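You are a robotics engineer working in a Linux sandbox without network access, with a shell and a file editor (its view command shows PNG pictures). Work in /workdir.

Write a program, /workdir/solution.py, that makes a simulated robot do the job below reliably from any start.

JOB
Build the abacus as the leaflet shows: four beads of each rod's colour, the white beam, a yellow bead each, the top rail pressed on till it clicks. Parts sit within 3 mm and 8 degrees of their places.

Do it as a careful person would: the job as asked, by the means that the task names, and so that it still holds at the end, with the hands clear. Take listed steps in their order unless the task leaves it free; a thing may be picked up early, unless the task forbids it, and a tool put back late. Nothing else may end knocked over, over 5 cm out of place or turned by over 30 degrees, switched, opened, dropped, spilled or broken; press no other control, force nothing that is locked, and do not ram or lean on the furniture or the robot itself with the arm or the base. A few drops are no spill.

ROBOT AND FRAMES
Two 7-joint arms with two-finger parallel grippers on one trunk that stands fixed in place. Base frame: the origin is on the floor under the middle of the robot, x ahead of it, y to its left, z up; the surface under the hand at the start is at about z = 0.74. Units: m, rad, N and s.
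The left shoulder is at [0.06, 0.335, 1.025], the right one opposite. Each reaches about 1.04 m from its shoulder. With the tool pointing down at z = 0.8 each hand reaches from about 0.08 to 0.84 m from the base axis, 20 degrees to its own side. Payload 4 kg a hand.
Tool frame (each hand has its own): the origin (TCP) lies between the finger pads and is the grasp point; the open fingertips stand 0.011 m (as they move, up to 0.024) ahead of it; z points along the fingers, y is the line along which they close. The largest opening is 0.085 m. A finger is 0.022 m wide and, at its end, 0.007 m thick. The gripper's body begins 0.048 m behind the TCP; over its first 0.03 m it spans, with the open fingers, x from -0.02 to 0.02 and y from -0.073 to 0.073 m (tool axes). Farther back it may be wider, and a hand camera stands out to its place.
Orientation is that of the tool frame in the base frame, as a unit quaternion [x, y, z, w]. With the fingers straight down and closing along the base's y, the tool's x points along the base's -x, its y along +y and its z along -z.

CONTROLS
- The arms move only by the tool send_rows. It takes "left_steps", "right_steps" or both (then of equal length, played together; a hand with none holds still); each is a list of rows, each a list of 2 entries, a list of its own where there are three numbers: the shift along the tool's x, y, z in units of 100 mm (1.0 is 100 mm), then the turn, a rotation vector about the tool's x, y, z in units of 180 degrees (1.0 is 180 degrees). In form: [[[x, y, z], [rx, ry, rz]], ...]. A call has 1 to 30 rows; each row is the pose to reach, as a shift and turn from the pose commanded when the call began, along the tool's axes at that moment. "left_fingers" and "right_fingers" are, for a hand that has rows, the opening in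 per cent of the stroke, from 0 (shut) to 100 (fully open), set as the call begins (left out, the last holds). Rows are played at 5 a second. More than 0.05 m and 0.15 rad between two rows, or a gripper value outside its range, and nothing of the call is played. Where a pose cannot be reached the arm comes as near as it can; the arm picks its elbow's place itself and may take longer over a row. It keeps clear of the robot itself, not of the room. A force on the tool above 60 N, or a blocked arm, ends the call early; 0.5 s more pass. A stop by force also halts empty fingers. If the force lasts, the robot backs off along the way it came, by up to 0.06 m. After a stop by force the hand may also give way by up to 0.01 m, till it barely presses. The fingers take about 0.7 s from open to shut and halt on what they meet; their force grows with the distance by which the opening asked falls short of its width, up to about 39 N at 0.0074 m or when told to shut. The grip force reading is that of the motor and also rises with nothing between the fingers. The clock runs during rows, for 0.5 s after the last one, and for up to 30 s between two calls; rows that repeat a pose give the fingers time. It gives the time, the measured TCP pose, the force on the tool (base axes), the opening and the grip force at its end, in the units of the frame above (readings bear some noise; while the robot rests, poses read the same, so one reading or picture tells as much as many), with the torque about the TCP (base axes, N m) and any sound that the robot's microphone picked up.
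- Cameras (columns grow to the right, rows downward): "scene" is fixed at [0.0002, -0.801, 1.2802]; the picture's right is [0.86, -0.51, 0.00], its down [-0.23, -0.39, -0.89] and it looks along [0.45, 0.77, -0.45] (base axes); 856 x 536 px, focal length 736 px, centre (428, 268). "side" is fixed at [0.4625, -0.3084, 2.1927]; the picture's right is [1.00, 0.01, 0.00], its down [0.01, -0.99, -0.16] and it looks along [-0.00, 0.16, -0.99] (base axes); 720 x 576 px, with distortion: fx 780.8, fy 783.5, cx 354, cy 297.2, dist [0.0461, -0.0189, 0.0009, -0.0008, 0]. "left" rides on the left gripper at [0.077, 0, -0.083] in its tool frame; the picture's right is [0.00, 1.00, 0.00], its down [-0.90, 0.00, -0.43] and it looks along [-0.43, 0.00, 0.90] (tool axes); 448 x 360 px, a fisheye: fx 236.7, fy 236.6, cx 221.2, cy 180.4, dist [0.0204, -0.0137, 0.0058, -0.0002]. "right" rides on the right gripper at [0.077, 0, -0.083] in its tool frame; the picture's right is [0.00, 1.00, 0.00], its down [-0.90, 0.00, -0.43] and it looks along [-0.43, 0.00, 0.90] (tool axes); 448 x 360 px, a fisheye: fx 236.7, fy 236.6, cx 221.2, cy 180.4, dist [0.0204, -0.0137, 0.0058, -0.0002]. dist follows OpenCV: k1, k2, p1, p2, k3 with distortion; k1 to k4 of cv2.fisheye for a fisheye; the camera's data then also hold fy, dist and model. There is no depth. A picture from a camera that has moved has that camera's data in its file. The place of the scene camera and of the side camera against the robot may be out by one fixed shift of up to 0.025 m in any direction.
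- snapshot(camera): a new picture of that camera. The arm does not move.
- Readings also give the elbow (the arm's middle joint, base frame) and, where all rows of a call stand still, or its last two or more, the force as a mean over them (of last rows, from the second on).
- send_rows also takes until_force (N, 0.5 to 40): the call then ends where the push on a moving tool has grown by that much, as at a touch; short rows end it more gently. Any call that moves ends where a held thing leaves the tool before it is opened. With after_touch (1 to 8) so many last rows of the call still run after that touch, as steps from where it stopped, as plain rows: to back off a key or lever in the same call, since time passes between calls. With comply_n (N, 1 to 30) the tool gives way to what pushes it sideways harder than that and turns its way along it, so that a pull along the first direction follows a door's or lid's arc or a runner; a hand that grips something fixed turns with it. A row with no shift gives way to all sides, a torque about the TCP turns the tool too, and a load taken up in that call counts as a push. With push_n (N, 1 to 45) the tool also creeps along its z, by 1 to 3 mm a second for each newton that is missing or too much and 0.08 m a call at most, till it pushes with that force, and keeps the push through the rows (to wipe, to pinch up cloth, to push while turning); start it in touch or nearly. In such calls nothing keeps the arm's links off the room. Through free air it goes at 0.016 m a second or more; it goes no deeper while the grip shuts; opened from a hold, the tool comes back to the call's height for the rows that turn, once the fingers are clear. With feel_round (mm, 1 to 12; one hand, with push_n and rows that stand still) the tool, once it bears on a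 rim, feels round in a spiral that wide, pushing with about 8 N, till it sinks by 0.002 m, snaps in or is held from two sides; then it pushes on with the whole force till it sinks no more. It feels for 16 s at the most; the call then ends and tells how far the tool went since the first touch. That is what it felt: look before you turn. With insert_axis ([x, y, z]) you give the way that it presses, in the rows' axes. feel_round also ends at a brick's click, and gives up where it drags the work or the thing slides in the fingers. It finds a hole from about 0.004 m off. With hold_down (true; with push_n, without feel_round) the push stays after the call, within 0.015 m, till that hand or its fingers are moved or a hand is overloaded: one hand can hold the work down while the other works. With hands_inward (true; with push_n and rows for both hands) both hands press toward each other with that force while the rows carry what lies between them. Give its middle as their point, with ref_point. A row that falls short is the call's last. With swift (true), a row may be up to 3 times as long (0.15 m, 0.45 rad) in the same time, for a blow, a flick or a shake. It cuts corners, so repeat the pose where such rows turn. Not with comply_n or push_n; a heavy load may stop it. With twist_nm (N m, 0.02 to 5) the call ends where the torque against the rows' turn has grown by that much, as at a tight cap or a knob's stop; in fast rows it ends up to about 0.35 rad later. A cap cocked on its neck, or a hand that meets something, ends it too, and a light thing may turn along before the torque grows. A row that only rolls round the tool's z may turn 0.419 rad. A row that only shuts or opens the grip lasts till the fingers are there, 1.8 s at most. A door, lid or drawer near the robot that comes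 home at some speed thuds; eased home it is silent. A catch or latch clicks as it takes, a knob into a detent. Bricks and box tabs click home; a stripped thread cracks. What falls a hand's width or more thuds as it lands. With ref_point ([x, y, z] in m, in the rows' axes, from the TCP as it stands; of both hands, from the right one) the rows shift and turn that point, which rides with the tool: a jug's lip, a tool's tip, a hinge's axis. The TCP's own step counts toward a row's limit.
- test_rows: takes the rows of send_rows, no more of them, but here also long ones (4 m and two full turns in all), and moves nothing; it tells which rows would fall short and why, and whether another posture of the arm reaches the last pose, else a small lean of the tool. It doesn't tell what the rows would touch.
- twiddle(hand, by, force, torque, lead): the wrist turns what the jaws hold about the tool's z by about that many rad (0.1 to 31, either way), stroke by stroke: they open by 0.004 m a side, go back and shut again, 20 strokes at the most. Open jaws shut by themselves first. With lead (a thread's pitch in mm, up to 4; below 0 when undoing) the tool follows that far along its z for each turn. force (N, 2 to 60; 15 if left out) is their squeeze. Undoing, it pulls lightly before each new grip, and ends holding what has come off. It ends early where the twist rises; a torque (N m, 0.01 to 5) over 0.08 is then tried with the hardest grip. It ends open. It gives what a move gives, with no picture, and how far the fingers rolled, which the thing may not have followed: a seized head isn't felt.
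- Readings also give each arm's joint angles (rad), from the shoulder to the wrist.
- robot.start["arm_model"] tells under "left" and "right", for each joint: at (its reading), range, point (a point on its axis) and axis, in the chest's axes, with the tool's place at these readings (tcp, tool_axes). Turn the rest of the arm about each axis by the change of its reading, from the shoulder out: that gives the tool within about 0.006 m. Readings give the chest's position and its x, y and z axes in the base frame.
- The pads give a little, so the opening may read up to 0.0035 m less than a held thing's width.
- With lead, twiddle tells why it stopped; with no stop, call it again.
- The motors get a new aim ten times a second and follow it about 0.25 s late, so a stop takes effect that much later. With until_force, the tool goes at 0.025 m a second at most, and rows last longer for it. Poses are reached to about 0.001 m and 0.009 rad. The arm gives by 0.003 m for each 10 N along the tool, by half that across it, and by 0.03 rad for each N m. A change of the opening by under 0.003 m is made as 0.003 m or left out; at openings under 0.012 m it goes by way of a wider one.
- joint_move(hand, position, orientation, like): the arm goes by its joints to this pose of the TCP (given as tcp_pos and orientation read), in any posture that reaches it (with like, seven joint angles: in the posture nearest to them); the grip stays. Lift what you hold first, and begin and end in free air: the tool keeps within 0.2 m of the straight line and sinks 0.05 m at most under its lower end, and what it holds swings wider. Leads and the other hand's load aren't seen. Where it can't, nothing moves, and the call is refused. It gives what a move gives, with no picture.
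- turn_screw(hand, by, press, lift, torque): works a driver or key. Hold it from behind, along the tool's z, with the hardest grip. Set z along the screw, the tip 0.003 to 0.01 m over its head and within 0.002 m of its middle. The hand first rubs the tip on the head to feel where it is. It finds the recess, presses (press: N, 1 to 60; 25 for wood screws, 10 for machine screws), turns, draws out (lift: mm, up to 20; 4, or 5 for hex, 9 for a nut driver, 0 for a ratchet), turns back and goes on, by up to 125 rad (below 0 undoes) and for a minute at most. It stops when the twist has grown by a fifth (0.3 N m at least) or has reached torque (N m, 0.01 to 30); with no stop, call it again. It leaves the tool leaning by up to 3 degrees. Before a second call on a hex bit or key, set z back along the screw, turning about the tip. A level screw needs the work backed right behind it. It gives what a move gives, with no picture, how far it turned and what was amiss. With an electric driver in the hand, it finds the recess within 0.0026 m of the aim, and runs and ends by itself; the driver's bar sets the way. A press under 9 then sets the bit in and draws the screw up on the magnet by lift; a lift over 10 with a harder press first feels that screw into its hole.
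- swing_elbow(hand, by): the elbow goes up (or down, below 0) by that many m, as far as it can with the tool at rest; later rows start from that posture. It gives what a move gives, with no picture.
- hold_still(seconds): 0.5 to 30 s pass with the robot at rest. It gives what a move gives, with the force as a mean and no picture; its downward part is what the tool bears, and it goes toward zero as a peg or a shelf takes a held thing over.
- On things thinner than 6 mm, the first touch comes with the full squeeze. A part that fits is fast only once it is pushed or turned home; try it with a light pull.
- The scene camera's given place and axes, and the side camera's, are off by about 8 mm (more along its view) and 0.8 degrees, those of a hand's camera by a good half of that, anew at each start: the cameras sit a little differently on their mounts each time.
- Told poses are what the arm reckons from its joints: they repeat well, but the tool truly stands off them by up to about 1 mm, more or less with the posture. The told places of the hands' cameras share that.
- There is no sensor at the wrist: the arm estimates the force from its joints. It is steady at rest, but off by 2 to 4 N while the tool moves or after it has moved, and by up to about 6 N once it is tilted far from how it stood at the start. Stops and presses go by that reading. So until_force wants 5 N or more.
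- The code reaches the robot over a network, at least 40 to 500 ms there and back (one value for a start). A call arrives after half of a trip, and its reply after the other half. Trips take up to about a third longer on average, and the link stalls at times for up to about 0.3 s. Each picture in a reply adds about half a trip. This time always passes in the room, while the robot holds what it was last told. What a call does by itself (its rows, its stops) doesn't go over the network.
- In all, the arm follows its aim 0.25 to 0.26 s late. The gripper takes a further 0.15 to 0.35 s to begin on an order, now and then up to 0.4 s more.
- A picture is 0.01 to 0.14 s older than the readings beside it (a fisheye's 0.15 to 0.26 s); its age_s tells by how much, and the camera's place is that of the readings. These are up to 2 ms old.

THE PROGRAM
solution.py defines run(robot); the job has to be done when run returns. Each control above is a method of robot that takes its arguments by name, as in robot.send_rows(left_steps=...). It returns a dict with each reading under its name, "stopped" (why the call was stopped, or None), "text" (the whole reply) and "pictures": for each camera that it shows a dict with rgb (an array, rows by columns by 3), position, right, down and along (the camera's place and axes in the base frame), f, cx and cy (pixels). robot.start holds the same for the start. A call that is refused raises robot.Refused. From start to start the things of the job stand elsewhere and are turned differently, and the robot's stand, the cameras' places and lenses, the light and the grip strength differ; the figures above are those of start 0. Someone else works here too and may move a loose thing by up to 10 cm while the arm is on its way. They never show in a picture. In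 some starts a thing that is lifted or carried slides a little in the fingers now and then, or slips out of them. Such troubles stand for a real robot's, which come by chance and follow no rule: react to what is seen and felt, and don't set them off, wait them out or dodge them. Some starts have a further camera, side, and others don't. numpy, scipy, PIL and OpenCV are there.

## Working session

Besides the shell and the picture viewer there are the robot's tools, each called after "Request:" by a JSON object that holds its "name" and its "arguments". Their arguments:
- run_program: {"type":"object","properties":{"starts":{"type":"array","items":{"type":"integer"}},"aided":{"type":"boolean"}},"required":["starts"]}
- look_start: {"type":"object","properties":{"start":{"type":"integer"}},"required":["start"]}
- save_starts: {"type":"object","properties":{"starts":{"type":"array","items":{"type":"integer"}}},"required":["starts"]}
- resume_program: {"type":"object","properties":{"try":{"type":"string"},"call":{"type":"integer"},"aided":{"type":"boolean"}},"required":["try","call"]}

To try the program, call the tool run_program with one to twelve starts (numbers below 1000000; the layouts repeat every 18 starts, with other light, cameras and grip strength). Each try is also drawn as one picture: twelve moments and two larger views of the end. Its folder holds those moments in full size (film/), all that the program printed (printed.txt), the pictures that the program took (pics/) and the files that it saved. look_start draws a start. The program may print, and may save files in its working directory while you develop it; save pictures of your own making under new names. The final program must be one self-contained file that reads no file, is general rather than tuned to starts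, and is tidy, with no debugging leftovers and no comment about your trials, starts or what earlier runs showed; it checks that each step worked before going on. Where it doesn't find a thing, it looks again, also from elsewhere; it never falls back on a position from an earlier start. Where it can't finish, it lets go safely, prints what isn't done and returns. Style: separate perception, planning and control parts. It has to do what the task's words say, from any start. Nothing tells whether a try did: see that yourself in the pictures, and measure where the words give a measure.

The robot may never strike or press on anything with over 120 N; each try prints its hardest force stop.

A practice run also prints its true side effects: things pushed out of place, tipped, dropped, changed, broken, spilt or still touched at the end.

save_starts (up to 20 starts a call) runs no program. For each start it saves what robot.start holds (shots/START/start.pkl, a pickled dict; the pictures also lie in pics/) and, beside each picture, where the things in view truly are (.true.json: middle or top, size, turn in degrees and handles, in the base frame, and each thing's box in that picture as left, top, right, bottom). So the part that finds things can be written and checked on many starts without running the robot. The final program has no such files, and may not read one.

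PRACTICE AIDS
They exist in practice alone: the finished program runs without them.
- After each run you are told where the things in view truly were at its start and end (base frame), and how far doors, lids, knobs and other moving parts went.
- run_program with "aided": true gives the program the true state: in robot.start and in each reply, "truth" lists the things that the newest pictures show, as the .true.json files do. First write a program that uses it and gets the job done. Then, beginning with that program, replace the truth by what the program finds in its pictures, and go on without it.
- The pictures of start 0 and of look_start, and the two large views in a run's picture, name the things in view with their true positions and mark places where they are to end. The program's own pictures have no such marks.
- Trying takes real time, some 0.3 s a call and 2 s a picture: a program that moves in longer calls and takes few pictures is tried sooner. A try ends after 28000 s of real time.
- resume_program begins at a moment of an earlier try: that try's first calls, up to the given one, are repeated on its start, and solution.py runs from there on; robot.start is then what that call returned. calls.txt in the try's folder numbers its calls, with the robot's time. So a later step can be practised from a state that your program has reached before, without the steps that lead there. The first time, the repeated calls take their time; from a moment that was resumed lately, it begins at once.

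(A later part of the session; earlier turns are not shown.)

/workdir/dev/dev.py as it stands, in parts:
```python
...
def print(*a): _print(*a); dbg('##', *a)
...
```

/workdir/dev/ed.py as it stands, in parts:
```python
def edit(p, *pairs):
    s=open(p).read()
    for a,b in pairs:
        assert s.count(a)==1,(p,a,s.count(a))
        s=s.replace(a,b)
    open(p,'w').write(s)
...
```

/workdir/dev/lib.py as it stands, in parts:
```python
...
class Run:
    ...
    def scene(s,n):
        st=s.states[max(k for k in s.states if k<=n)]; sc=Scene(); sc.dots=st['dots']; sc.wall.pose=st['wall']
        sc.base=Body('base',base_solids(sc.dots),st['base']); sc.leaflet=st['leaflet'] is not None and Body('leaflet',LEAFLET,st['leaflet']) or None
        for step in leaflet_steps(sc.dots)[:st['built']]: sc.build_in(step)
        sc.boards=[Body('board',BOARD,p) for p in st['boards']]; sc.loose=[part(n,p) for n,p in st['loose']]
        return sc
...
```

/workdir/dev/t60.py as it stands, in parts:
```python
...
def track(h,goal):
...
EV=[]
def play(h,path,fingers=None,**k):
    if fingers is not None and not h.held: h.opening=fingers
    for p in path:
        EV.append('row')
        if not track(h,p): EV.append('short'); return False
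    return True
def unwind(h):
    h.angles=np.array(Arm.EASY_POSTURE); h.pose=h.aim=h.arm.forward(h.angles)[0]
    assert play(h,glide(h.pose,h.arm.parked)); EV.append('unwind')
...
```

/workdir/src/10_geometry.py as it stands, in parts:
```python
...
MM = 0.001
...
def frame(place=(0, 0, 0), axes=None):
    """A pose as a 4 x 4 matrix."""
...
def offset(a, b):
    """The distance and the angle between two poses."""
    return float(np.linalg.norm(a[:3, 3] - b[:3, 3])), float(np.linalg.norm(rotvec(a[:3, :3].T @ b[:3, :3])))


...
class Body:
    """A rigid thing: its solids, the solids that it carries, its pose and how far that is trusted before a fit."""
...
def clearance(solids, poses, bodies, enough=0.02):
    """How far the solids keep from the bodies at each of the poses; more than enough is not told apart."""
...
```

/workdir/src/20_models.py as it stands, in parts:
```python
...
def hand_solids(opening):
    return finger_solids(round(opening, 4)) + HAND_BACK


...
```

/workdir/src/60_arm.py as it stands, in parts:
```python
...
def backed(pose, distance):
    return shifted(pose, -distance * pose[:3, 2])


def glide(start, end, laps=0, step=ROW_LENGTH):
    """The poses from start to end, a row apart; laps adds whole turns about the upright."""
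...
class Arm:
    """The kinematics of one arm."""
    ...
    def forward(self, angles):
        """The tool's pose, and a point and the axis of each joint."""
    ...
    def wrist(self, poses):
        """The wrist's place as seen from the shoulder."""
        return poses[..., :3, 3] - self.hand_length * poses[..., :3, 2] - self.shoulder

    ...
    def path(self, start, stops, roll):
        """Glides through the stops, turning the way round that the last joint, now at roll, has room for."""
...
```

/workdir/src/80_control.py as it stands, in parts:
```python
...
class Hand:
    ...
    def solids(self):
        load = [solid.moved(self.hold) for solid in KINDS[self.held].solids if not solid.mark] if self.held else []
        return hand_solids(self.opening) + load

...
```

```bash
cd /workdir && cat dev/lib.py dev/dev.py && cat dev/t60.py
```

```text
import pickle,glob,json,time,sys
for _f in sorted(glob.glob('/workdir/src/[1-8]*.py')): exec(compile(open(_f).read(),_f,'exec'))
np.set_printoptions(precision=2,suppress=True,linewidth=200)
def overlay(view,bodies,others=(),S=3,reach=2.0,crop=None):
    im=cv2.resize((255*(view.light.low+view.light.step*view.light.counts)**(1/GAMMA))[...,::-1].clip(0,255).astype('uint8'),None,fx=S,fy=S,interpolation=cv2.INTER_CUBIC)
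    for b in bodies:
        t=Trace(view,b,list(bodies)+list(others),reach)
        for p,n,o,s in zip(t.pixels,t.normals,t.offsets,t.strengths):
            q=(p+0.5)*S-0.5
            cv2.circle(im,tuple(np.round(q*16).astype(int)),14,(0,255,0) if s>0.15 and abs(o)<1 else ((0,200,255) if s>0.15 else (255,0,255)),-1,cv2.LINE_AA,4)
    if crop: im=im[crop[1]*S:crop[3]*S,crop[0]*S:crop[2]*S]
    return im
def tile(ims,n,path='/workdir/dev/a.png'):
    h=max(i.shape[0] for i in ims);w=max(i.shape[1] for i in ims)
    ims=[np.pad(i,((0,h-i.shape[0]),(0,w-i.shape[1]),(0,0))) for i in ims]
    while len(ims)%n: ims.append(np.zeros_like(ims[0]))
    cv2.imwrite(path,np.vstack([np.hstack(ims[i:i+n]) for i in range(0,len(ims),n)]))
def truth(start):
    th={}
    for f in glob.glob(f'/workdir/shots/{start%18}/pics/*.true.json'):
        for t in json.load(open(f))['things']: th[(t['name'],tuple(t['centre']))]=t
    return list(th.values())
import re,os
class Run:
    """Views of a recorded run by call number."""
    def __init__(s,name):
        s.dir=glob.glob(f'/workdir/runs/{name}*')[0]; s.log=pickle.load(open(s.dir+'/log.pkl','rb')); s.start=s.log[0][2]
        s.text=open(s.dir+'/debug.txt').read(); s.mounts={'left':Mount(),'right':Mount()}
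        if os.path.exists(s.dir+'/states.pkl'): s.states=pickle.load(open(s.dir+'/states.pkl','rb'))
        else: s.states={}
        m=re.search(r'calibrate \S+ (.*)',s.text)
        if m:
            for h,(p,r) in zip(('left','right'),eval(m.group(1),{'array':np.array})): s.mounts[h].pose=frame(p*MM,turn(r*DEG))
        if s.states:
            for h,p in s.states[max(s.states)]['mounts'].items(): s.mounts[h].pose=p
        files=[f for f in sorted(glob.glob(s.dir+'/pics/*.png'),key=lambda f:int(os.path.basename(f).split('_')[0])) if not os.path.basename(f).startswith('000')]
        s.snaps=[i for i,l in enumerate(s.log) if l[0]=='snapshot']; s.files=dict(zip(s.snaps,files))
    def view(s,n):
        h=s.log[n][1]['camera']; pic=dict(s.log[n][2]['pictures'][h]); pic['rgb']=cv2.imread(s.files[n])[...,::-1]
        r=next(l[2] for l in s.log[n::-1] if h+'_tcp_pos' in l[2])
        return View(pic,s.mounts[h],frame(r[h+'_tcp_pos'],Rotation.from_quat(r[h+'_orientation']).as_matrix()),max(0,r[h+'_width']))
    def scene(s,n):
        st=s.states[max(k for k in s.states if k<=n)]; sc=Scene(); sc.dots=st['dots']; sc.wall.pose=st['wall']
        sc.base=Body('base',base_solids(sc.dots),st['base']); sc.leaflet=st['leaflet'] is not None and Body('leaflet',LEAFLET,st['leaflet']) or None
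        for step in leaflet_steps(sc.dots)[:st['built']]: sc.build_in(step)
        sc.boards=[Body('board',BOARD,p) for p in st['boards']]; sc.loose=[part(n,p) for n,p in st['loose']]
        return sc
def crop_at(view,point,w=40,h=40):
    u,v=view.project(np.array([point]))[0].round().astype(int); u=np.clip(u,w,view.width-w); v=np.clip(v,h,view.height-h); return (u-w,v-h,u+w,v+h)


# ---- development only ----
import pickle, time, traceback
np.set_printoptions(precision=3, suppress=True, linewidth=200)
LOG = []; DBG = open('debug.txt', 'w'); _print = print
def dbg(*a): _print(*a, file=DBG, flush=True)
def print(*a): _print(*a); dbg('##', *a)
class Recorder:
    def __init__(s, robot): s.robot, s.start, s.Refused, s.n = robot, robot.start, robot.Refused, 0; LOG.append(('start', {}, robot.start))
    def __getattr__(s, name):
        def call(**kw):
            r = getattr(s.robot, name)(**kw); s.n += 1; LOG.append((name, kw, r))
            if name != 'snapshot':
                h = kw.get('hand') or ('left' if 'left_steps' in kw else 'right')
                dbg(f'[{s.n}]', name, h, len(kw.get(h + '_steps', ())), {k: v for k, v in kw.items() if k.endswith(('fingers', 'force', '_n'))}, 't', r['clock'], r[h + '_tcp_pos'], 'q', np.round(r[h + '_joint angles'], 2).tolist(), 'ey', r[h + '_elbow'][1], 'w', r[h + '_width'], 'F', r[h + '_force'],
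                    [l[:90] for l in r['text'].split('\n') if not l.startswith(('left', 'right', 'chest', 'clock', 'stops so'))])
            else:
                dbg(f'[{s.n}] snap', kw['camera']); sc = BUILDER[0].scene
                if sc.base: STATES[s.n] = dict(dots=sc.dots, wall=sc.wall.pose, base=sc.base.pose, leaflet=sc.leaflet and sc.leaflet.pose, built=len(sc.built), boards=[b.pose for b in sc.boards], loose=[(b.name, b.pose) for b in sc.loose], mounts={h.name: h.mount.pose for h in BUILDER[0].hands}, holds={h.name: (h.held, h.hold) for h in BUILDER[0].hands})
            return r
        return call
def _pose(p): return f'{(p[:3, 3] / MM).round(1)} yaw {yaw_of(p) / DEG:.1f} tilt {tilt_of(p) / DEG:.1f}'
def _after(owner, name, say):
    old = getattr(owner, name) if not isinstance(owner, dict) else owner[name]
    def new(*a, **k):
        t = time.process_time(); r = old(*a, **k); dbg('   ', name, f'{time.process_time() - t:.1f}s', say(r, *a)); return r
    if isinstance(owner, dict): owner[name] = new
    else: setattr(owner, name, new)
_after(Scene, 'take_stock', lambda r, s, v: ''.join(f'\n      {b.name} {_pose(b.pose)}' for b in s.standing + [s.wall] + s.boards + s.loose))
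_after(Scene, 'calibrate', lambda r, s, v: [((m.pose[:3, 3] / MM).round(1), (rotvec(m.pose[:3, :3]) / DEG).round(2)) for m in {id(x.mount): x.mount for x in v}.values()])
_after(Scene, 'check_base', lambda r, s, v, o=(): f'{r} {_pose(s.base.pose)} {np.round(match(s.base, [v], list(o) + s.standing[1:]), 2)}')
_after(Scene, 'review', lambda r, s, v, p, *a: f'n={len(s.loose)} ' + '; '.join(f'{b.name} {_pose(b.pose)}' for b in s.loose if flat_distance(b.place, p) < 0.02))
_after(Scene, 'shows_seated', lambda r, s, st, v: f'{st.title} {r} {np.round(bead_shows(part(st.name, s.base.pose @ st.seat), v, [s.base] + s.loose) if is_bead(st.name) else match(part(st.name, s.base.pose @ st.seat), [v], [s.base]), 2)}')
_after(globals(), 'find_in_hand', lambda r, b, v, o: f'{r:.2f} {(apply(inverse(v[0].hand.pose), b.place) / MM).round(1)} axis {(v[0].hand.pose[:3, :3].T @ b.pose[:3, 2] / DEG).round(1)[:2]} {_pose(b.pose)}')
_after(Builder, 'choose_grip', lambda g, *a: f'{g.hand.name} cost {g.cost:.2f} open {g.opening:.3f} {g.body.name} {_pose(g.body.pose)} yaw/lean {np.round(np.hstack(yaw_and_lean(g.tool)) / DEG)} hold {(inverse(g.tool) @ g.body.pose)[:3, 3].round(4) / MM} {((inverse(g.tool) @ g.body.pose)[:2, 2] / DEG).round()}')
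_after(Builder, 'line_up', lambda p, *a: p and f'cost {p.cost:.2f} lift {p.lift / MM:.0f} yaw/lean {np.round(np.hstack(yaw_and_lean(p.tool)) / DEG)}')
_after(Scene, 'still_there', lambda r, s, b, v: f'{r} {_pose(b.pose)} {np.round(match(b, [v], s.obstacles(b)), 2)}')
_after(Planner, 'resting', lambda p, *a: p is not None and _pose(p))
BUILDER = []; STATES = {}; _init = Builder.__init__
def _new_init(self, robot): _init(self, robot); BUILDER.append(self)
Builder.__init__ = _new_init
_run = run
def run(robot):
    try: _run(Recorder(robot))
    except Exception: dbg(traceback.format_exc()); raise
    finally:
        for _, _, r in LOG[1:]:
            for p in r.get('pictures', {}).values(): p['rgb'] = None
        pickle.dump(LOG, open('log.pkl', 'wb')); pickle.dump(STATES, open('states.pkl', 'wb'))
_after(Scene, 'search', lambda r, s, v, p, *a: f'n={len(s.loose)} ' + '; '.join(f'{b.name} {_pose(b.pose)}' for b in s.loose if flat_distance(b.place, p) < 0.25))
_after(Planner, 'handover', lambda p, *a: p and f'{p.cost:.2f} {_pose(p.offer)} taking {_pose(p.taking)}')
_after(globals(), 'holes_show', lambda r, b, f, v, o: f'{f} {r:.2f}')
_after(Planner, 'dragging', lambda g, *a: g and f'{g.hand.name} {g.cost:.2f} {_pose(g.body.pose)} {np.round(np.hstack(yaw_and_lean(g.tool)) / DEG)} {g.shift}')
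"""Runs the control and planning code on random layouts with a kinematic stand-in and perfect sight."""
exec(open('/workdir/dev/lib.py').read())
START=pickle.load(open('/workdir/shots/0/start.pkl','rb'))
def layout(seed):
    g=np.random.default_rng(seed); ox=g.choice([0,0,.05,.05,.1]); oy=g.choice([-.05,0,0,.05,.05,.1]); sc=Scene()
    sc.dots=ROD_COLOURS; sc.wall.pose=frame(Y*(0.57+oy))
    sc.leaflet=Body('leaflet',LEAFLET,upright((0.775+ox,-0.03+oy+g.uniform(-.03,.03),0.745))@frame(axes=turn(Y*LEAFLET_LEAN)))
    sc.boards=[Body('board',BOARD,upright((0.62+ox,y+oy,TABLE_Z),g.normal(0,2*DEG))) for y in (0.24,-0.30)]
    while True:
        sc.base=Body('base',base_solids(sc.dots),upright((0.55+ox*0.7+g.uniform(-.04,.08),-0.03+oy+g.uniform(-.05,.05),TABLE_Z),g.uniform(-np.pi,np.pi)))
        if clearance(sc.base.bulk,[sc.base.pose],sc.boards+[sc.leaflet])[0]>0.003: break
    def put(name,draw,gap):
        while True:
            x,y,yaw=draw(); b=part(name,upright((x,y,0.757),yaw)); b.pose=lying_pose(b,sc.boards)
            if is_bead(name):
                for bd in sc.boards:
                    l=apply(inverse(bd.pose),b.place); out=np.abs(l[:2])-[.15,.125]; k=out.argmax()
                    if -0.004<out[k]<0.018:
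                        n=bd.pose[:3,k]*np.sign(l[k]); t=np.interp(out[k],[-.004,.003,.012,.018],[20,30,25,5])*DEG
                        b.pose=frame((x,y,0.753),turn_between(UP,UP*np.cos(t)+n*np.sin(t)))
            elif tilt_of(b.pose)>5*DEG: continue
            if clearance(b.bulk,[b.pose],sc.obstacles())[0]>gap: sc.loose.append(b); return
    j=g.choice([0.1,1])
    put('beam',lambda:(0.655+ox+j*g.uniform(-.03,.03),-0.3+oy+j*g.uniform(-.1,.1),(90+j*g.uniform(-15,15))*DEG),0.005)
    put('rail',lambda:(min(0.83,0.72+ox+j*g.uniform(-.03,.06)),-0.3+oy+j*g.uniform(-.1,.1),(90+j*g.uniform(-18,18))*DEG),0.005)
    for c,n in (('red',4),('blue',4),('green',4),('yellow',3)):
        for _ in range(n):
            put(c,lambda:((g.uniform(.31,.78)+ox,g.uniform(.09,.43)+oy,0) if g.random()<.6 else (g.uniform(.31,.72)+ox,-g.uniform(.14,.45)+oy,0)),0.01)
    return sc
def track(h,goal):
    a=h.angles.copy()
    for _ in range(10):
        tool,points,axes=h.arm.forward(a); e=np.r_[goal[:3,3]-tool[:3,3],rotvec(goal[:3,:3]@tool[:3,:3].T)]
        if np.abs(e).max()<0.3*MM: break
        J=np.vstack([np.cross(axes,tool[:3,3]-points).T,axes.T]); a=a+J.T@np.linalg.solve(J@J.T+1e-6*np.eye(6),e)
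    else: return False
    if np.any((a<h.arm.limits[:,0])|(a>h.arm.limits[:,1])): return False
    h.angles=a; h.pose=h.aim=goal; return True
EV=[]
def play(h,path,fingers=None,**k):
    if fingers is not None and not h.held: h.opening=fingers
    for p in path:
        EV.append('row')
        if not track(h,p): EV.append('short'); return False
    return True
def unwind(h):
    h.angles=np.array(Arm.EASY_POSTURE); h.pose=h.aim=h.arm.forward(h.angles)[0]
    assert play(h,glide(h.pose,h.arm.parked)); EV.append('unwind')
Hand.play=play; Hand.unwind=unwind; Hand.lift_elbow=lambda h:None; Hand.look=lambda h:None
def look(b,h,screens=()): h.hold_is_sure=True; return None,[]
Builder.look=look; Scene.review=lambda *a:None; Scene.still_there=lambda *a:True; Scene.shows_seated=lambda *a:True
Scene.search=Scene.take_stock=Scene.place_base=lambda *a:None
_grasp=Builder.grasp
def grasp(b,g):
    h=g.hand; h.set_fingers=lambda o:setattr(h,"opening",o or g.width); _grasp(b,g); del h.set_fingers
    if not is_bead(g.body.name): h.hold=squared_hold(g.body.name,inverse(h.pose)@g.body.pose)
    if g.cost>5: EV.append(f'{g.body.name}:{g.cost:.0f}')
Builder.grasp=grasp
_drag=Builder.drag
def drag(b,p): _drag(b,p); p.body.pose=shifted(p.body.pose,p.shift); p.body.pose=lying_pose(p.body,b.scene.boards); EV.append('drag')
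Builder.drag=drag
_press=Builder.press_home
def press(b,h): _press(b,h); h.clicks=1
Builder.press_home=press
_put=Builder.put_down
def put_down(b,h,s): n=EV.count('row'); _put(b,h,s); EV.append(f'regrip {s.name} {EV.count("row")-n}')
Builder.put_down=put_down
def make(seed):
    class R: start=START; Refused=RuntimeError
    b=Builder(R); b.scene=b.planner.scene=layout(seed); b.get_to_know=lambda:[h.unwind() for h in b.hands]; return b
if __name__=='__main__':
  _print=print
  for seed in eval(sys.argv[1]):
    b=make(seed); EV.clear(); msgs=[]; print=lambda *a:msgs.append(a[0]); t=time.process_time()
    try: b.build()
    except Mishap as m: msgs.append('GIVE UP '+str(m))
    p=b.scene.base.pose
    _print(seed,'OK' if not b.steps else 'FAIL '+b.steps[0].title,f'base {p[0,3]:.2f} {p[1,3]:.2f} {yaw_of(p)/DEG:.0f}',f'{time.process_time()-t:.0f}s',{k:v for k,v in Counter(EV).items()},dict(Counter(msgs)) or '',flush=True)
```

View /workdir/runs/029_start71/pics/000_scene.png

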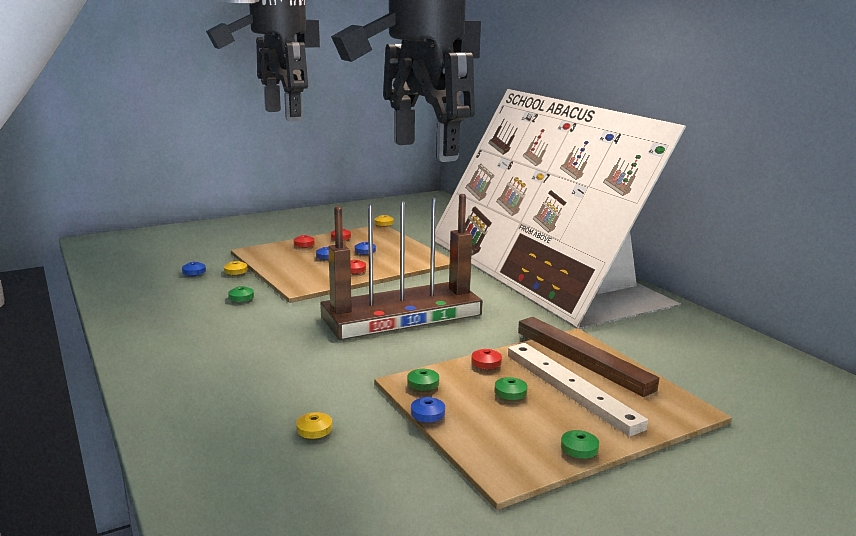

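```bash
cd /workdir && cat > dev/t90.py <<'E'
"""Gaps between the two arms at the ends of all calls, and odd forces."""
exec(open('/workdir/dev/lib.py').read())
def pose(r,h): return frame(r[h+'_tcp_pos'],Rotation.from_quat(r[h+'_orientation']).as_matrix())
def chain(arm,r,h):
    p=pose(r,h); w=arm.shoulder+arm.wrist(p); e=np.array(r[h+'_elbow'])
    return np.concatenate([np.linspace(arm.shoulder,e,15),np.linspace(e,w,12),np.linspace(w,backed(p,0.14)[:3,3],8)])
rows=[];odd=[]
for d in sorted(glob.glob('/workdir/runs/*/log.pkl')):
    name=d.split('/')[-2]
    if name[:3] not in sys.argv[1].split(','): continue
    log=pickle.load(open(d,'rb')); st=log[0][2]; arms={h:Arm(st,h) for h in('left','right')}
    for i,(c,kw,r) in enumerate(log):
        if c in('snapshot','start'): continue
        g=clearance(hand_solids(max(0,r['left_width'])),[pose(r,'left')],[Body('h',hand_solids(max(0,r['right_width'])),pose(r,'right'))],0.2)[0]
        a,b=(chain(arms[h],r,h) for h in('left','right')); k=np.linalg.norm(a[:,None]-b[None],axis=2).min()
        h=kw.get('hand') or ('left' if 'left_steps' in kw else 'right')
        rows.append((g,k,name,i,h,r[h+'_tcp_pos']))
        F=np.linalg.norm(r[h+'_force'])
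        if F>7 and 'push_n' not in kw and 'until_force' not in kw: odd.append((name,i,c,h,r[h+'_tcp_pos'],r[h+'_force'],round(g,3),round(k,3)))
a=arms['left']; print('hand length',a.hand_length,'span',a.span,a.points)
rows.sort(key=lambda x:x[0]); print(len(rows))
for r in rows[:45]: print(f'{r[0]:.3f} {r[1]:.3f}',*r[2:])
print('by chain'); rows.sort(key=lambda x:x[1])
for r in rows[:25]: print(f'{r[0]:.3f} {r[1]:.3f}',*r[2:])
print('odd forces')
for o in odd: print(*o)
E
python dev/t90.py 021,022,025,026,029
```

```text
hand length 0.30950029079146263 span 0.7352324216070067 [[0.06 0.33 0.9 ]
 [0.06 0.34 1.02]
 [0.15 0.36 1.21]
 [0.24 0.38 1.4 ]
 [0.41 0.27 1.37]
 [0.5  0.21 1.35]
 [0.5  0.21 1.18]]
9883
-0.013 0.138 029_start71 299 left [0.418, -0.24, 0.9427]
-0.013 0.139 029_start71 298 left [0.418, -0.2386, 0.9428]
-0.012 0.139 029_start71 301 left [0.4151, -0.2413, 0.9423]
-0.012 0.139 029_start71 297 left [0.4181, -0.2386, 0.9425]
-0.012 0.139 029_start71 295 left [0.4208, -0.2377, 0.9403]
-0.012 0.139 029_start71 296 left [0.4188, -0.2391, 0.9418]
-0.012 0.139 029_start71 300 left [0.4153, -0.2412, 0.9423]
-0.003 0.130 029_start71 302 left [0.3762, -0.2053, 0.9678]
0.009 0.170 022_start34 219 right [0.3814, 0.1943, 0.9523]
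0.012 0.165 029_start72 290 left [0.3082, -0.2367, 0.9515]
0.013 0.167 022_start36 298 left [0.3098, -0.2364, 0.9516]
0.016 0.170 026_start54 287 left [0.308, -0.2345, 0.9527]
0.019 0.225 022_start42 402 left [0.4827, -0.2231, 0.9675]
0.019 0.225 022_start42 405 right [0.5402, -0.2009, 0.9702]
0.021 0.226 022_start42 404 left [0.4825, -0.2227, 0.9671]
0.024 0.229 022_start42 418 left [0.5402, -0.2006, 0.9696]
0.024 0.230 022_start42 415 right [0.4886, -0.2432, 0.9736]
0.025 0.229 022_start42 417 right [0.4885, -0.2431, 0.9739]
0.029 0.169 029_start70 222 right [0.381, 0.1959, 0.9519]
0.034 0.269 022_start42 400 left [0.4566, -0.1915, 1.0098]
0.035 0.177 025_start53 280 left [0.3722, -0.1861, 0.9508]
0.036 0.268 022_start42 406 right [0.567, -0.2329, 1.0119]
0.037 0.178 022_start35 287 left [0.3757, -0.1868, 0.952]
0.037 0.181 029_start71 283 left [0.3722, -0.1855, 0.9506]
0.040 0.176 029_start72 292 left [0.309, -0.238, 0.8255]
0.040 0.273 022_start42 419 left [0.5254, -0.1601, 1.0121]
0.041 0.177 029_start72 297 left [0.3089, -0.2366, 0.8252]
0.041 0.275 022_start42 413 right [0.5043, -0.2845, 1.0135]
0.042 0.202 029_start67 139 left [0.3443, -0.1735, 0.9527]
0.042 0.202 021_start31 137 left [0.3442, -0.1739, 0.9518]
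0.043 0.179 022_start36 300 left [0.3104, -0.236, 0.8254]
0.043 0.179 022_start36 305 left [0.31, -0.236, 0.8251]
0.044 0.181 026_start54 294 left [0.3088, -0.2348, 0.8254]
0.045 0.182 026_start54 289 left [0.3087, -0.2341, 0.8251]
0.046 0.166 029_start71 304 left [0.3149, -0.221, 0.9425]
0.048 0.273 022_start42 412 right [0.5017, -0.287, 1.0147]
0.048 0.171 021_start29 145 left [0.4244, -0.1871, 0.9512]
0.048 0.211 029_start70 226 right [0.3803, 0.1948, 0.7652]
0.048 0.181 029_start70 229 right [0.3802, 0.1954, 0.8257]
0.049 0.211 029_start70 228 right [0.3804, 0.1949, 0.7657]
0.049 0.182 029_start70 224 right [0.381, 0.1946, 0.8248]
0.049 0.173 026_start65 145 left [0.425, -0.1863, 0.9517]
0.050 0.211 021_start31 144 left [0.3436, -0.174, 0.825]
0.050 0.211 021_start31 139 left [0.3432, -0.1747, 0.8247]
0.050 0.210 021_start27 158 left [0.3871, -0.1521, 0.9529]
by chain
-0.003 0.130 029_start71 302 left [0.3762, -0.2053, 0.9678]
-0.013 0.138 029_start71 299 left [0.418, -0.24, 0.9427]
-0.012 0.139 029_start71 301 left [0.4151, -0.2413, 0.9423]
-0.012 0.139 029_start71 296 left [0.4188, -0.2391, 0.9418]
-0.013 0.139 029_start71 298 left [0.418, -0.2386, 0.9428]
-0.012 0.139 029_start71 297 left [0.4181, -0.2386, 0.9425]
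-0.012 0.139 029_start71 295 left [0.4208, -0.2377, 0.9403]
-0.012 0.139 029_start71 300 left [0.4153, -0.2412, 0.9423]
0.012 0.165 029_start72 290 left [0.3082, -0.2367, 0.9515]
0.046 0.166 029_start71 304 left [0.3149, -0.221, 0.9425]
0.013 0.167 022_start36 298 left [0.3098, -0.2364, 0.9516]
0.029 0.169 029_start70 222 right [0.381, 0.1959, 0.9519]
0.016 0.170 026_start54 287 left [0.308, -0.2345, 0.9527]
0.009 0.170 022_start34 219 right [0.3814, 0.1943, 0.9523]
0.051 0.171 029_start71 303 left [0.3155, -0.2188, 0.9358]
0.048 0.171 021_start29 145 left [0.4244, -0.1871, 0.9512]
0.049 0.173 026_start65 145 left [0.425, -0.1863, 0.9517]
0.040 0.176 029_start72 292 left [0.309, -0.238, 0.8255]
0.035 0.177 025_start53 280 left [0.3722, -0.1861, 0.9508]
0.041 0.177 029_start72 297 left [0.3089, -0.2366, 0.8252]
0.037 0.178 022_start35 287 left [0.3757, -0.1868, 0.952]
0.043 0.179 022_start36 300 left [0.3104, -0.236, 0.8254]
0.043 0.179 022_start36 305 left [0.31, -0.236, 0.8251]
0.037 0.181 029_start71 283 left [0.3722, -0.1855, 0.9506]
0.044 0.181 026_start54 294 left [0.3088, -0.2348, 0.8254]
odd forces
029_start71 295 send_rows left [0.4208, -0.2377, 0.9403] [7.9, 11.8, -3.3] -0.012 0.139
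029_start71 296 send_rows left [0.4188, -0.2391, 0.9418] [19.1, 16.0, -4.3] -0.012 0.139
029_start71 297 send_rows left [0.4181, -0.2386, 0.9425] [19.2, 14.6, -5.5] -0.012 0.139
029_start71 298 swing_elbow left [0.418, -0.2386, 0.9428] [19.1, 14.6, -5.6] -0.013 0.139
029_start71 299 send_rows left [0.418, -0.24, 0.9427] [26.0, 20.9, -5.3] -0.013 0.138
029_start71 300 send_rows left [0.4153, -0.2412, 0.9423] [32.1, 23.0, -5.4] -0.012 0.139
029_start71 301 send_rows left [0.4151, -0.2413, 0.9423] [31.5, 23.6, -5.9] -0.012 0.139
```

```bash
cd /workdir && cp -r src src_v5 && cat dev/t61.py dev/ed.py && cat src/50_scene.py
```

```text
"""One step with the part dropped anywhere."""
exec(open('/workdir/dev/t60.py').read().split("if __name__")[0])
def measure(b,h,views): h.hold_is_sure=True; return part(h.held,h.pose@h.hold)
Builder.measure_hold=measure
_ho=Builder.hand_over
def ho(b,h): _ho(b,h); EV.append('handover')
Builder.hand_over=ho
def dropped(seed,mode):
    b=make(seed); sc=b.scene; g=np.random.default_rng(seed+10**6); b.get_to_know()
    k=g.choice([12,16]) if mode!="bead" else g.choice([3,7,11,15])
    for s in b.steps[:k]:
        sc.build_in(s); sc.loose.remove(sc.parts(s.name)[0])
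    step=b.steps[k]; body=sc.parts(step.name)[0]; sc.loose.remove(body); origin=body.place
    while True:
        at=origin+(sc.base.place-origin)*g.uniform(0.2,1); 
        if mode=="near": pose=sc.base.pose@upright((g.uniform(-.08,.08),g.choice([-1,1])*g.uniform(.05,.075),0.015),g.normal(0,0.15))@SIDES[g.choice([0,0,1,3,2 if k==16 else 0])]
        elif mode=="bar": pose=upright(at*[1,1,0]+[*g.normal(0,0.04,2),0.755],g.uniform(-np.pi,np.pi))@SIDES[g.choice([0,0,1,3,2 if k==16 else 0])]
        else: pose=upright(at*[1,1,0]+[*g.normal(0,0.13,2),0.755])
        body.pose=pose; body.pose=lying_pose(body,sc.boards)
        if clearance(body.bulk,[body.pose],sc.obstacles())[0]>0.0005 and 0.18<body.place[0]<1.05 and abs(body.place[1])<sc.wall.place[1]: break
    sc.loose.append(body); b.steps=b.steps[k:]; return b,body,step
if __name__=='__main__':
  _print=print
  for seed in eval(sys.argv[1]):
    b,body,step=dropped(seed,sys.argv[2]); EV.clear(); msgs=[]; print=lambda *a:msgs.append(a[0].split(': ')[-1]); t=time.process_time()
    where=f'{step.name} at {body.place[:2]} rel {apply(inverse(b.scene.base.pose),body.place)[:2]} yaw {yaw_of(body.pose)/DEG:.0f} side {side_facing(body.name,body.pose)} gap {clearance(body.bulk,[body.pose],[b.scene.base],0.3)[0]/MM:.0f} {clearance(body.bulk,[body.pose],[b.scene.leaflet],0.3)[0]/MM:.0f}'
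    Builder.is_seated=lambda b,h,s:not b.scene.parts(s.name) or len(b.scene.parts(s.name))<sum(x.name==s.name for x in b.steps)
    try: ok=b.do_step(step)
    except Mishap as m: ok=False; msgs.append('GIVE UP '+str(m))
    _print(seed,'OK' if ok else 'FAIL',where,f'{time.process_time()-t:.0f}s',{k:v for k,v in Counter(EV).items() if k not in('row','unwind')},dict(Counter(msgs)) or '',flush=True)
def edit(p, *pairs):
    s=open(p).read()
    for a,b in pairs:
        assert s.count(a)==1,(p,a,s.count(a))
        s=s.replace(a,b)
    open(p,'w').write(s)
def between(p,a,b,new):
    s=open(p).read(); i=s.index(a); j=s.index(b,i) if b else len(s); open(p,'w').write(s[:i]+new+s[j:])


def on_table(pose):
    return upright((*pose[:2, 3], TABLE_Z), yaw_of(pose))


def upside_up(body):
    """Gives a part that is the same both ways up the pose in which its z points upward; a bead gets no spin."""
    if is_bead(body.name):
        body.pose = frame(body.place, turn_between(UP, body.pose[:3, 2] * np.sign(body.pose[2, 2])))
    elif body.name == "beam" and body.pose[2, 2] < 0:
        body.pose = body.pose @ SIDES[2]
    return body


def lying_pose(body, boards):
    """The pose in which the table and the boards bear a part that lies at this place and yaw, with this side up.

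    Whether it just reaches onto a board's edge or just misses it is decided by the pose that it has now.
    """
    side = side_facing(body.name, body.pose)
    width, height = section(body.name, side)
    level = upright(body.place * [1, 1, 0], yaw_of(body.pose))
    length, width = (0.013, 0.013) if is_bead(body.name) else (BAR_LENGTH, width)
    foot = np.array(list(itertools.product(np.linspace(-length, length, 41), np.linspace(-width, width, 14), [0]))) / 2

    def borne(margin):
        floor = np.full(len(foot), TABLE_Z)
        for board in boards:
            on_board = np.abs(apply(inverse(board.pose) @ level, foot)[:, :2]) < board.solids[0].high[:2] + margin
            floor[on_board.all(axis=1)] = TABLE_Z + BOARD_THICKNESS
        z, along, across = linprog([1, 0, 0], -np.c_[np.ones(len(foot)), foot[:, :2]], -floor, bounds=(None, None)).x
        normal = unit([-along, -across, 1])
        return level @ frame(UP * (z + height / 2 / normal[2]), turn_between(UP, normal)) @ inverse(SIDES[side])

    def misfit(pose):
        return np.abs(foot @ ((pose - body.pose) @ SIDES[side])[2, :3] + pose[2, 3] - body.place[2]).mean()

    return min((borne(margin * MM) for margin in (0, -2.5, 2.5)), key=misfit)


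class Scene:
    """What is known of the table, kept up to date from the hands' pictures."""

    def __init__(self):
        self.table = Body("table", TABLE, frame(UP * TABLE_Z))
        self.wall = Body("wall", WALL, frame(Y * WALL_GUESS))
        self.base = self.leaflet = self.dots = None
        self.boards, self.loose, self.built = [], [], []

    @property
    def standing(self):
        return [body for body in (self.base, self.leaflet) if body]

    @property
    def floors(self):
        foot = [Body("foot", LEAFLET_FOOT, on_table(self.leaflet.pose))] if self.leaflet else []
        return [self.table] + self.boards + foot

    def obstacles(self, but=None):
        return [body for body in self.standing + [self.wall] + self.loose if body is not but]

    def parts(self, name):
        return [body for body in self.loose if body.name == name]

    def seated(self, step):
        return part(step.name, self.base.pose @ step.seat)

    def place_base(self, views):
        """Searches the views for the base; tells whether it was found."""
        first = self.base is None
        found = find_base(views, [] if first else self.base.cargo, self.standing[1:], calibrate=first)
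        if found is None or self.dots not in (None, found[1]):
            return False
        if first:
            self.dots = found[1]
            self.base = Body("base", base_solids(self.dots), found[0].pose)
        self.base.pose = found[0].pose
        return True

    def place_room(self, views):
        self.leaflet = find_leaflet(views) or self.leaflet
        self.wall.pose = frame(Y * (find_wall(views) or self.wall.place[1]))

    def calibrate(self, views):
        """Fits the cameras' mounts to the base and the beads, which all views must show in the same places."""
        beads = [bead.expect(6 * MM, 6 * MM, 10 * DEG, 0.01) for bead in find_beads(views, self.standing, [])]
        self.base.expect(6 * MM, 0.2 * MM, 0.1 * DEG, 2 * DEG, on_table(self.base.pose))
        fit([self.base] + beads, views, self.standing[1:], (7, 5, 3, 2, 1.5, 1.5), calibrate=True)

    def take_stock(self, views):
        """Finds the boards and all loose parts anew."""
        self.boards = find_boards(views, self.standing) or self.boards
        self.loose = []
        self._discover(views, TABLE_AREA)

    def search(self, views, place, radius):
        """Finds the loose parts round a place anew."""
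        self.loose = [body for body in self.loose if flat_distance(body.place, place) > radius]
        self._discover(views, around(place, radius + 0.1))

    def _discover(self, views, area, held=()):
        """Adds the parts that show in an area; with several views also the beads that lie on the base or the beam."""
        for name in ("beam", "rail"):
            if name not in self.built + [body.name for body in self.loose + list(held)]:
                bar = find_bar(name, views, self.standing, area)
                self.loose += [self._rested(bar, views)] if bar else []
        floors = [(area, TABLE_Z)]
        if len(views) > 1 and self.built:
            tops = [PLATE_TOP] + [POST_TOP + KINDS["beam"].height] * ("beam" in self.built)
            floors += [(around(self.base.place, 0.13), TABLE_Z + top) for top in tops]
        for area, floor in floors:
            beads = find_beads(views, self.standing, self.loose, area, floor)
            self.loose += [self._rested(bead, views) for bead in beads]

    def _rested(self, body, views):
        """Fits a part as it would lie on the table and the boards, if that suits the pictures."""
        free = upside_up(body).pose
        if is_bead(body.name) and tilt_of(free) > 8 * DEG:
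            return body
        nearest = showing(body, views, self.standing, 3)
        least = match(body, nearest, self.standing)[1] - 0.2
        for _ in range(2):
            body.expect(3 * MM, 0.02 * MM, 0.01 * DEG, 2 * DEG, lying_pose(body, self.boards))
            share = fit_and_rate(body, nearest, self.standing, (3, 2, 1.5))
        if share < least or abs(body.place[2] - free[2, 3]) > 5 * MM:
            body.pose = free
        return holes_down(upside_up(body), views, self.standing)

    def check_base(self, view, others=()):
        """Whether the base is in its place, as far as a view from above it tells. A view from close by refits it."""
        base, before = self.base, self.base.pose
        others = [*others, *self.standing[1:]]
        due = match(base, [view], others)[0]
        if due < 120 or view.hand.place[2] < TABLE_Z + RAIL_TOP:
            return True
        base.expect(2 * MM, 0.3 * MM, 0.1 * DEG, 0.5 * DEG, on_table(before))
        shows = fit_and_rate(base, [view], others, (3, 2, 1.5)) > 0.5
        if not shows or flat_distance(view.hand.place, base.place) > 0.15:
            base.pose = before
        return shows or due < 300

    def still_there(self, body, view):
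        """Whether a close view shows a loose part where it was; refits it in its own plane."""
        before = body.pose
        axes = (before @ SIDES[side_facing(body.name, before, -view.hand.pose[:3, 2])])[:3, :3]
        body.expect_along(axes, np.array([2, 2, 0.05]) * MM, np.array([0.05, 0.05, 1]) * DEG)
        share = fit_and_rate(body, [view], self.obstacles(body), (7, 4, 2.5, 1.5))
        return share > 0.4 and offset(before, body.pose)[0] < 4 * MM

    def review(self, views, place, radius, held=()):
        """Brings the parts round a place up to date: refits them, drops those that are gone and adds new ones."""
        for board in self.boards:
            if flat_distance(board.place, place) < 0.2 + radius:
                fit([board.expect(MM, 0.1 * MM, 0.01 * DEG, 0.3 * DEG)], views, self.obstacles(), (3, 2, 1.5))
        for body in list(self.loose):
            extent = 0 if is_bead(body.name) else BAR_LENGTH / 2
            others = self.obstacles(body) + list(held)
            if flat_distance(body.place, place) < radius + extent and showing(body, views[-1:], others):
                tilt = 8 * DEG if is_bead(body.name) else 2 * DEG
                fit([body.expect(5 * MM, 2 * MM, tilt, 3 * DEG)], views, others, (6, 4, 2.5, 1.5))
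                if match(body, views[-1:], others)[1] > 0.5:
                    self._rested(body, views)
                else:
                    self.loose.remove(body)
        self._discover(views[-1:], around(place, radius + 0.1), held)

    def shows_seated(self, step, view):
        """Whether the view shows the step's part in its seat."""
        body, others = self.seated(step), [self.base] + self.loose
        if is_bead(step.name):
            return bead_shows(body, view, others) + match(body, [view], others)[1] > 0.55
        share = fit_and_rate(body.expect(0.5 * MM, MM, 0.5 * DEG, 0.5 * DEG), [view], others, (2.5, 1.5))
        distance, angle = offset(body.pose, body.prior)
        return share > 0.36 and distance < 3 * MM and angle < 4 * DEG

    def build_in(self, step):
        self.base.cargo += [solid.moved(step.seat) for solid in KINDS[step.name].solids if not solid.mark]
        self.built.append(step.name)
```

```bash
cd /workdir && python - <<'E'
import sys; sys.path.insert(0,'dev'); from ed import *
edit('dev/lib.py',("import pickle,glob,json,time,sys\n","import pickle,glob,json,time,sys,os\n"),("glob.glob('/workdir/src/[1-8]*.py')","glob.glob('/workdir/'+os.environ.get('SRC','src')+'/[1-8]*.py')"))
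edit('dev/t60.py',("""        if not track(h,p): EV.append('short'); return False
""","""        if not track(h,p): EV.append('short'); return False
        if CUR:
            b=CUR[0]; o=next(o for o in b.hands if o is not h)
            if not (o.held or o.aim[2,3]<1.05) or True:
                k='hands' if max(offset(o.pose,o.arm.parked))<0.03 else 'meet'
                GAP[k]=min(GAP.get(k,1),clearance(h.solids(),[p],[Body('h',hand_solids(o.opening),o.pose)],0.08)[0])
            GAP['wall']=min(GAP.get('wall',1),clearance(h.solids(),[p],[b.scene.wall],0.05)[0])
            GAP['leaflet']=min(GAP.get('leaflet',1),clearance(h.solids(),[p],[b.scene.leaflet],0.05)[0])
"""),("EV=[]\n","EV=[]; CUR=[]; GAP={}\n"),
("    h.angles=np.array(Arm.EASY_POSTURE); h.pose=h.aim=h.arm.forward(h.angles)[0]\n    assert play(h,glide(h.pose,h.arm.parked)); EV.append('unwind')",
 "    h.angles=np.array(Arm.EASY_POSTURE); h.pose=h.aim=h.arm.forward(h.angles)[0]\n    assert all(track(h,p) for p in glide(h.pose,h.arm.parked)); EV.append('unwind')"),
("b.get_to_know=lambda:[h.unwind() for h in b.hands]; return b","b.get_to_know=lambda:[h.unwind() for h in b.hands]; CUR[:]=[b]; GAP.clear(); return b"),
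("dict(Counter(msgs)) or '',flush=True)","dict(Counter(msgs)) or '',{k:round(v/MM) for k,v in GAP.items()},flush=True)"))
edit('dev/t61.py',("dict(Counter(msgs)) or '',flush=True)","dict(Counter(msgs)) or '',{k:round(v/MM) for k,v in GAP.items()},flush=True)"))
E
export OMP_NUM_THREADS=1 OPENBLAS_NUM_THREADS=1
(SRC=src_v5 python dev/t61.py 'range(60)' bar > dev/old_bar.txt 2>&1; SRC=src_v5 python dev/t61.py 'range(40)' near > dev/old_near.txt 2>&1) &
(SRC=src_v5 python dev/t61.py 'range(100)' bead > dev/old_bead.txt 2>&1) &
sleep 240; cut -c1-260 dev/old_bar.txt | head -40
```

```text
0 OK rail at [ 0.81 -0.15] rel [-0.03 -0.25] yaw 78 side 3 gap 135 35 2s {'rail:6': 1, 'handover': 1}  {'hands': 80, 'wall': 50, 'leaflet': 41, 'meet': 28}
1 OK beam at [ 0.6  -0.14] rel [-0.14  0.05] yaw -145 side 0 gap 12 115 1s {}  {'hands': 80, 'wall': 50, 'leaflet': 50}
2 OK rail at [ 0.72 -0.23] rel [0.18 0.15] yaw 87 side 3 gap 67 124 3s {'rail:6': 1, 'handover': 1}  {'hands': 80, 'wall': 50, 'leaflet': 50, 'meet': 20}
3 OK beam at [ 0.66 -0.26] rel [ 0.09 -0.16] yaw 135 side 0 gap 50 121 1s {}  {'hands': 80, 'wall': 50, 'leaflet': 50}
4 OK beam at [ 0.73 -0.12] rel [-0.2  -0.05] yaw -130 side 0 gap 72 23 2s {}  {'hands': 80, 'wall': 50, 'leaflet': 31}
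5 OK rail at [ 0.69 -0.09] rel [ 0.17 -0.01] yaw -145 side 2 gap 39 35 4s {'rail:5': 1, 'handover': 2}  {'hands': 71, 'wall': 50, 'leaflet': 41, 'meet': 19}
6 OK rail at [ 0.7  -0.12] rel [-0.08 -0.12] yaw 38 side 0 gap 51 29 2s {}  {'hands': 80, 'wall': 50, 'leaflet': 37}
7 OK rail at [ 0.76 -0.19] rel [-0.14  0.25] yaw 37 side 0 gap 181 22 1s {}  {'hands': 80, 'wall': 50, 'leaflet': 28}
8 OK rail at [ 0.75 -0.23] rel [ 0.16 -0.13] yaw 152 side 2 gap 72 38 3s {'handover': 2}  {'hands': 58, 'wall': 50, 'leaflet': 33, 'meet': 17}
9 OK rail at [ 0.77 -0.09] rel [ 0.15 -0.06] yaw -113 side 2 gap 31 8 5s {'rail:5': 1, 'handover': 2, 'regrip rail 77': 1}  {'hands': 73, 'wall': 50, 'leaflet': 14, 'meet': 19}
10 OK rail at [ 0.65 -0.07] rel [-0.04  0.13] yaw 2 side 2 gap 44 70 6s {'handover': 2, 'regrip rail 79': 1}  {'hands': 66, 'wall': 50, 'leaflet': 50, 'meet': 20}
11 OK rail at [ 0.64 -0.22] rel [-0.02  0.21] yaw -31 side 0 gap 81 39 1s {}  {'hands': 80, 'wall': 50, 'leaflet': 47}
12 OK rail at [ 0.65 -0.13] rel [-0.04 -0.1 ] yaw 86 side 2 gap 3 131 4s {'handover': 2}  {'hands': 61, 'wall': 50, 'leaflet': 50, 'meet': 20}
13 OK rail at [ 0.68 -0.13] rel [-0.12  0.23] yaw 117 side 0 gap 95 165 1s {}  {'hands': 80, 'wall': 50, 'leaflet': 50}
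14 OK beam at [ 0.57 -0.18] rel [-0.21  0.03] yaw 152 side 0 gap 66 92 1s {}  {'hands': 80, 'wall': 50, 'leaflet': 50}
15 OK rail at [ 0.73 -0.07] rel [-0.12  0.07] yaw 28 side 1 gap 23 39 3s {'rail:7': 1, 'handover': 1}  {'hands': 79, 'wall': 50, 'leaflet': 45, 'meet': 27}
16 OK beam at [ 0.62 -0.08] rel [0.07 0.11] yaw -174 side 1 gap 15 95 3s {'handover': 1}  {'hands': 80, 'wall': 50, 'leaflet': 50, 'meet': 22}
17 OK beam at [ 0.62 -0.18] rel [ 0.15 -0.19] yaw 85 side 0 gap 53 157 1s {}  {'hands': 80, 'wall': 50, 'leaflet': 50}
18 OK beam at [ 0.74 -0.21] rel [-0.12 -0.15] yaw -69 side 3 gap 20 117 4s {'short': 1, 'handover': 1, 'regrip beam 49': 1}  {'hands': 80, 'wall': 50, 'leaflet': 50, 'meet': 22}
19 OK rail at [ 0.7  -0.22] rel [-0.23 -0.07] yaw -167 side 0 gap 111 27 2s {}  {'hands': 80, 'wall': 50, 'leaflet': 33}
20 OK rail at [ 0.75 -0.19] rel [-0.03  0.17] yaw -115 side 0 gap 65 61 1s {}  {'hands': 80, 'wall': 50, 'leaflet': 50}
21 OK rail at [ 0.68 -0.06] rel [ 0.15 -0.07] yaw 77 side 0 gap 2 49 3s {}  {'hands': 80, 'wall': 50, 'leaflet': 50}
22 OK rail at [ 0.72 -0.23] rel [ 0.02 -0.17] yaw 171 side 1 gap 76 2 5s {'rail:5': 1, 'handover': 1, 'regrip rail 73': 1}  {'hands': 80, 'wall': 50, 'leaflet': 10, 'meet': 20}
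23 OK rail at [ 0.58 -0.16] rel [ 0.08 -0.19] yaw 154 side 2 gap 109 86 3s {'handover': 2}  {'hands': 58, 'wall': 50, 'leaflet': 50, 'meet': 17}
24 OK beam at [ 0.6  -0.21] rel [-0.15  0.12] yaw -48 side 3 gap 69 104 2s {'short': 1, 'handover': 1}  {'hands': 80, 'wall': 50, 'leaflet': 50, 'meet': 22}
25 OK beam at [ 0.56 -0.22] rel [-0.02  0.1 ] yaw 3 side 0 gap 41 153 1s {}  {'hands': 80, 'wall': 50, 'leaflet': 50}
26 OK beam at [ 0.62 -0.2 ] rel [-0.17 -0.07] yaw -142 side 3 gap 40 150 5s {'handover': 1, 'regrip beam 48': 1}  {'hands': 62, 'wall': 50, 'leaflet': 50, 'meet': 20}
27 OK rail at [0.66 0.1 ] rel [-0.04 -0.05] yaw -176 side 3 gap 2 11 5s {'drag': 1, 'rail:6': 1, 'handover': 1} {'it lay where no hand could grip it.': 1} {'hands': 80, 'wall': 50, 'leaflet': 50, 'meet': 20}
28 OK beam at [ 0.65 -0.07] rel [-0.15  0.02] yaw 2 side 3 gap 7 75 3s {'beam:7': 1, 'beam:6': 1, 'handover': 1}  {'hands': 80, 'wall': 50, 'leaflet': 50, 'meet': 20}
29 OK rail at [ 0.72 -0.2 ] rel [-0.06  0.13] yaw -42 side 0 gap 19 67 1s {}  {'hands': 80, 'wall': 50, 'leaflet': 50}
30 OK rail at [ 0.68 -0.24] rel [ 0.02 -0.25] yaw -69 side 0 gap 108 76 1s {}  {'hands': 80, 'wall': 50, 'leaflet': 50}
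31 OK beam at [ 0.67 -0.19] rel [0.02 0.21] yaw -100 side 0 gap 79 105 1s {}  {'hands': 80, 'wall': 50, 'leaflet': 50}
32 OK rail at [ 0.77 -0.3 ] rel [-0.16  0.24] yaw -4 side 0 gap 190 6 1s {}  {'hands': 80, 'wall': 50, 'leaflet': 11}
33 OK rail at [ 0.79 -0.21] rel [-0.17 -0.13] yaw -86 side 0 gap 78 70 9s {'rail:5': 1, 'regrip rail 33': 1}  {'hands': 80, 'wall': 50, 'leaflet': 50}
34 OK rail at [ 0.54 -0.16] rel [-0.05  0.1 ] yaw -37 side 2 gap 39 128 4s {'short': 1, 'handover': 2}  {'hands': 31, 'wall': 50, 'leaflet': 50, 'meet': 20}
35 OK rail at [ 0.53 -0.14] rel [ 0.03 -0.06] yaw -12 side 3 gap 4 118 3s {'rail:18': 1, 'handover': 1}  {'hands': 9, 'wall': 50, 'leaflet': 50, 'meet': 15}
36 OK beam at [ 0.62 -0.21] rel [-0.01 -0.19] yaw 86 side 1 gap 49 123 2s {'handover': 1}  {'hands': 65, 'wall': 50, 'leaflet': 50, 'meet': 20}
37 OK beam at [ 0.58 -0.09] rel [-0.04  0.11] yaw -19 side 0 gap 31 83 1s {}  {'hands': 80, 'wall': 50, 'leaflet': 50}
38 OK beam at [ 0.61 -0.18] rel [ 0.05 -0.14] yaw -39 side 0 gap 32 68 1s {}  {'hands': 80, 'wall': 50, 'leaflet': 50}
39 OK beam at [ 0.72 -0.13] rel [0.1  0.16] yaw -28 side 3 gap 23 52 3s {'handover': 1}  {'hands': 80, 'wall': 50, 'leaflet': 50, 'meet': 9}
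```

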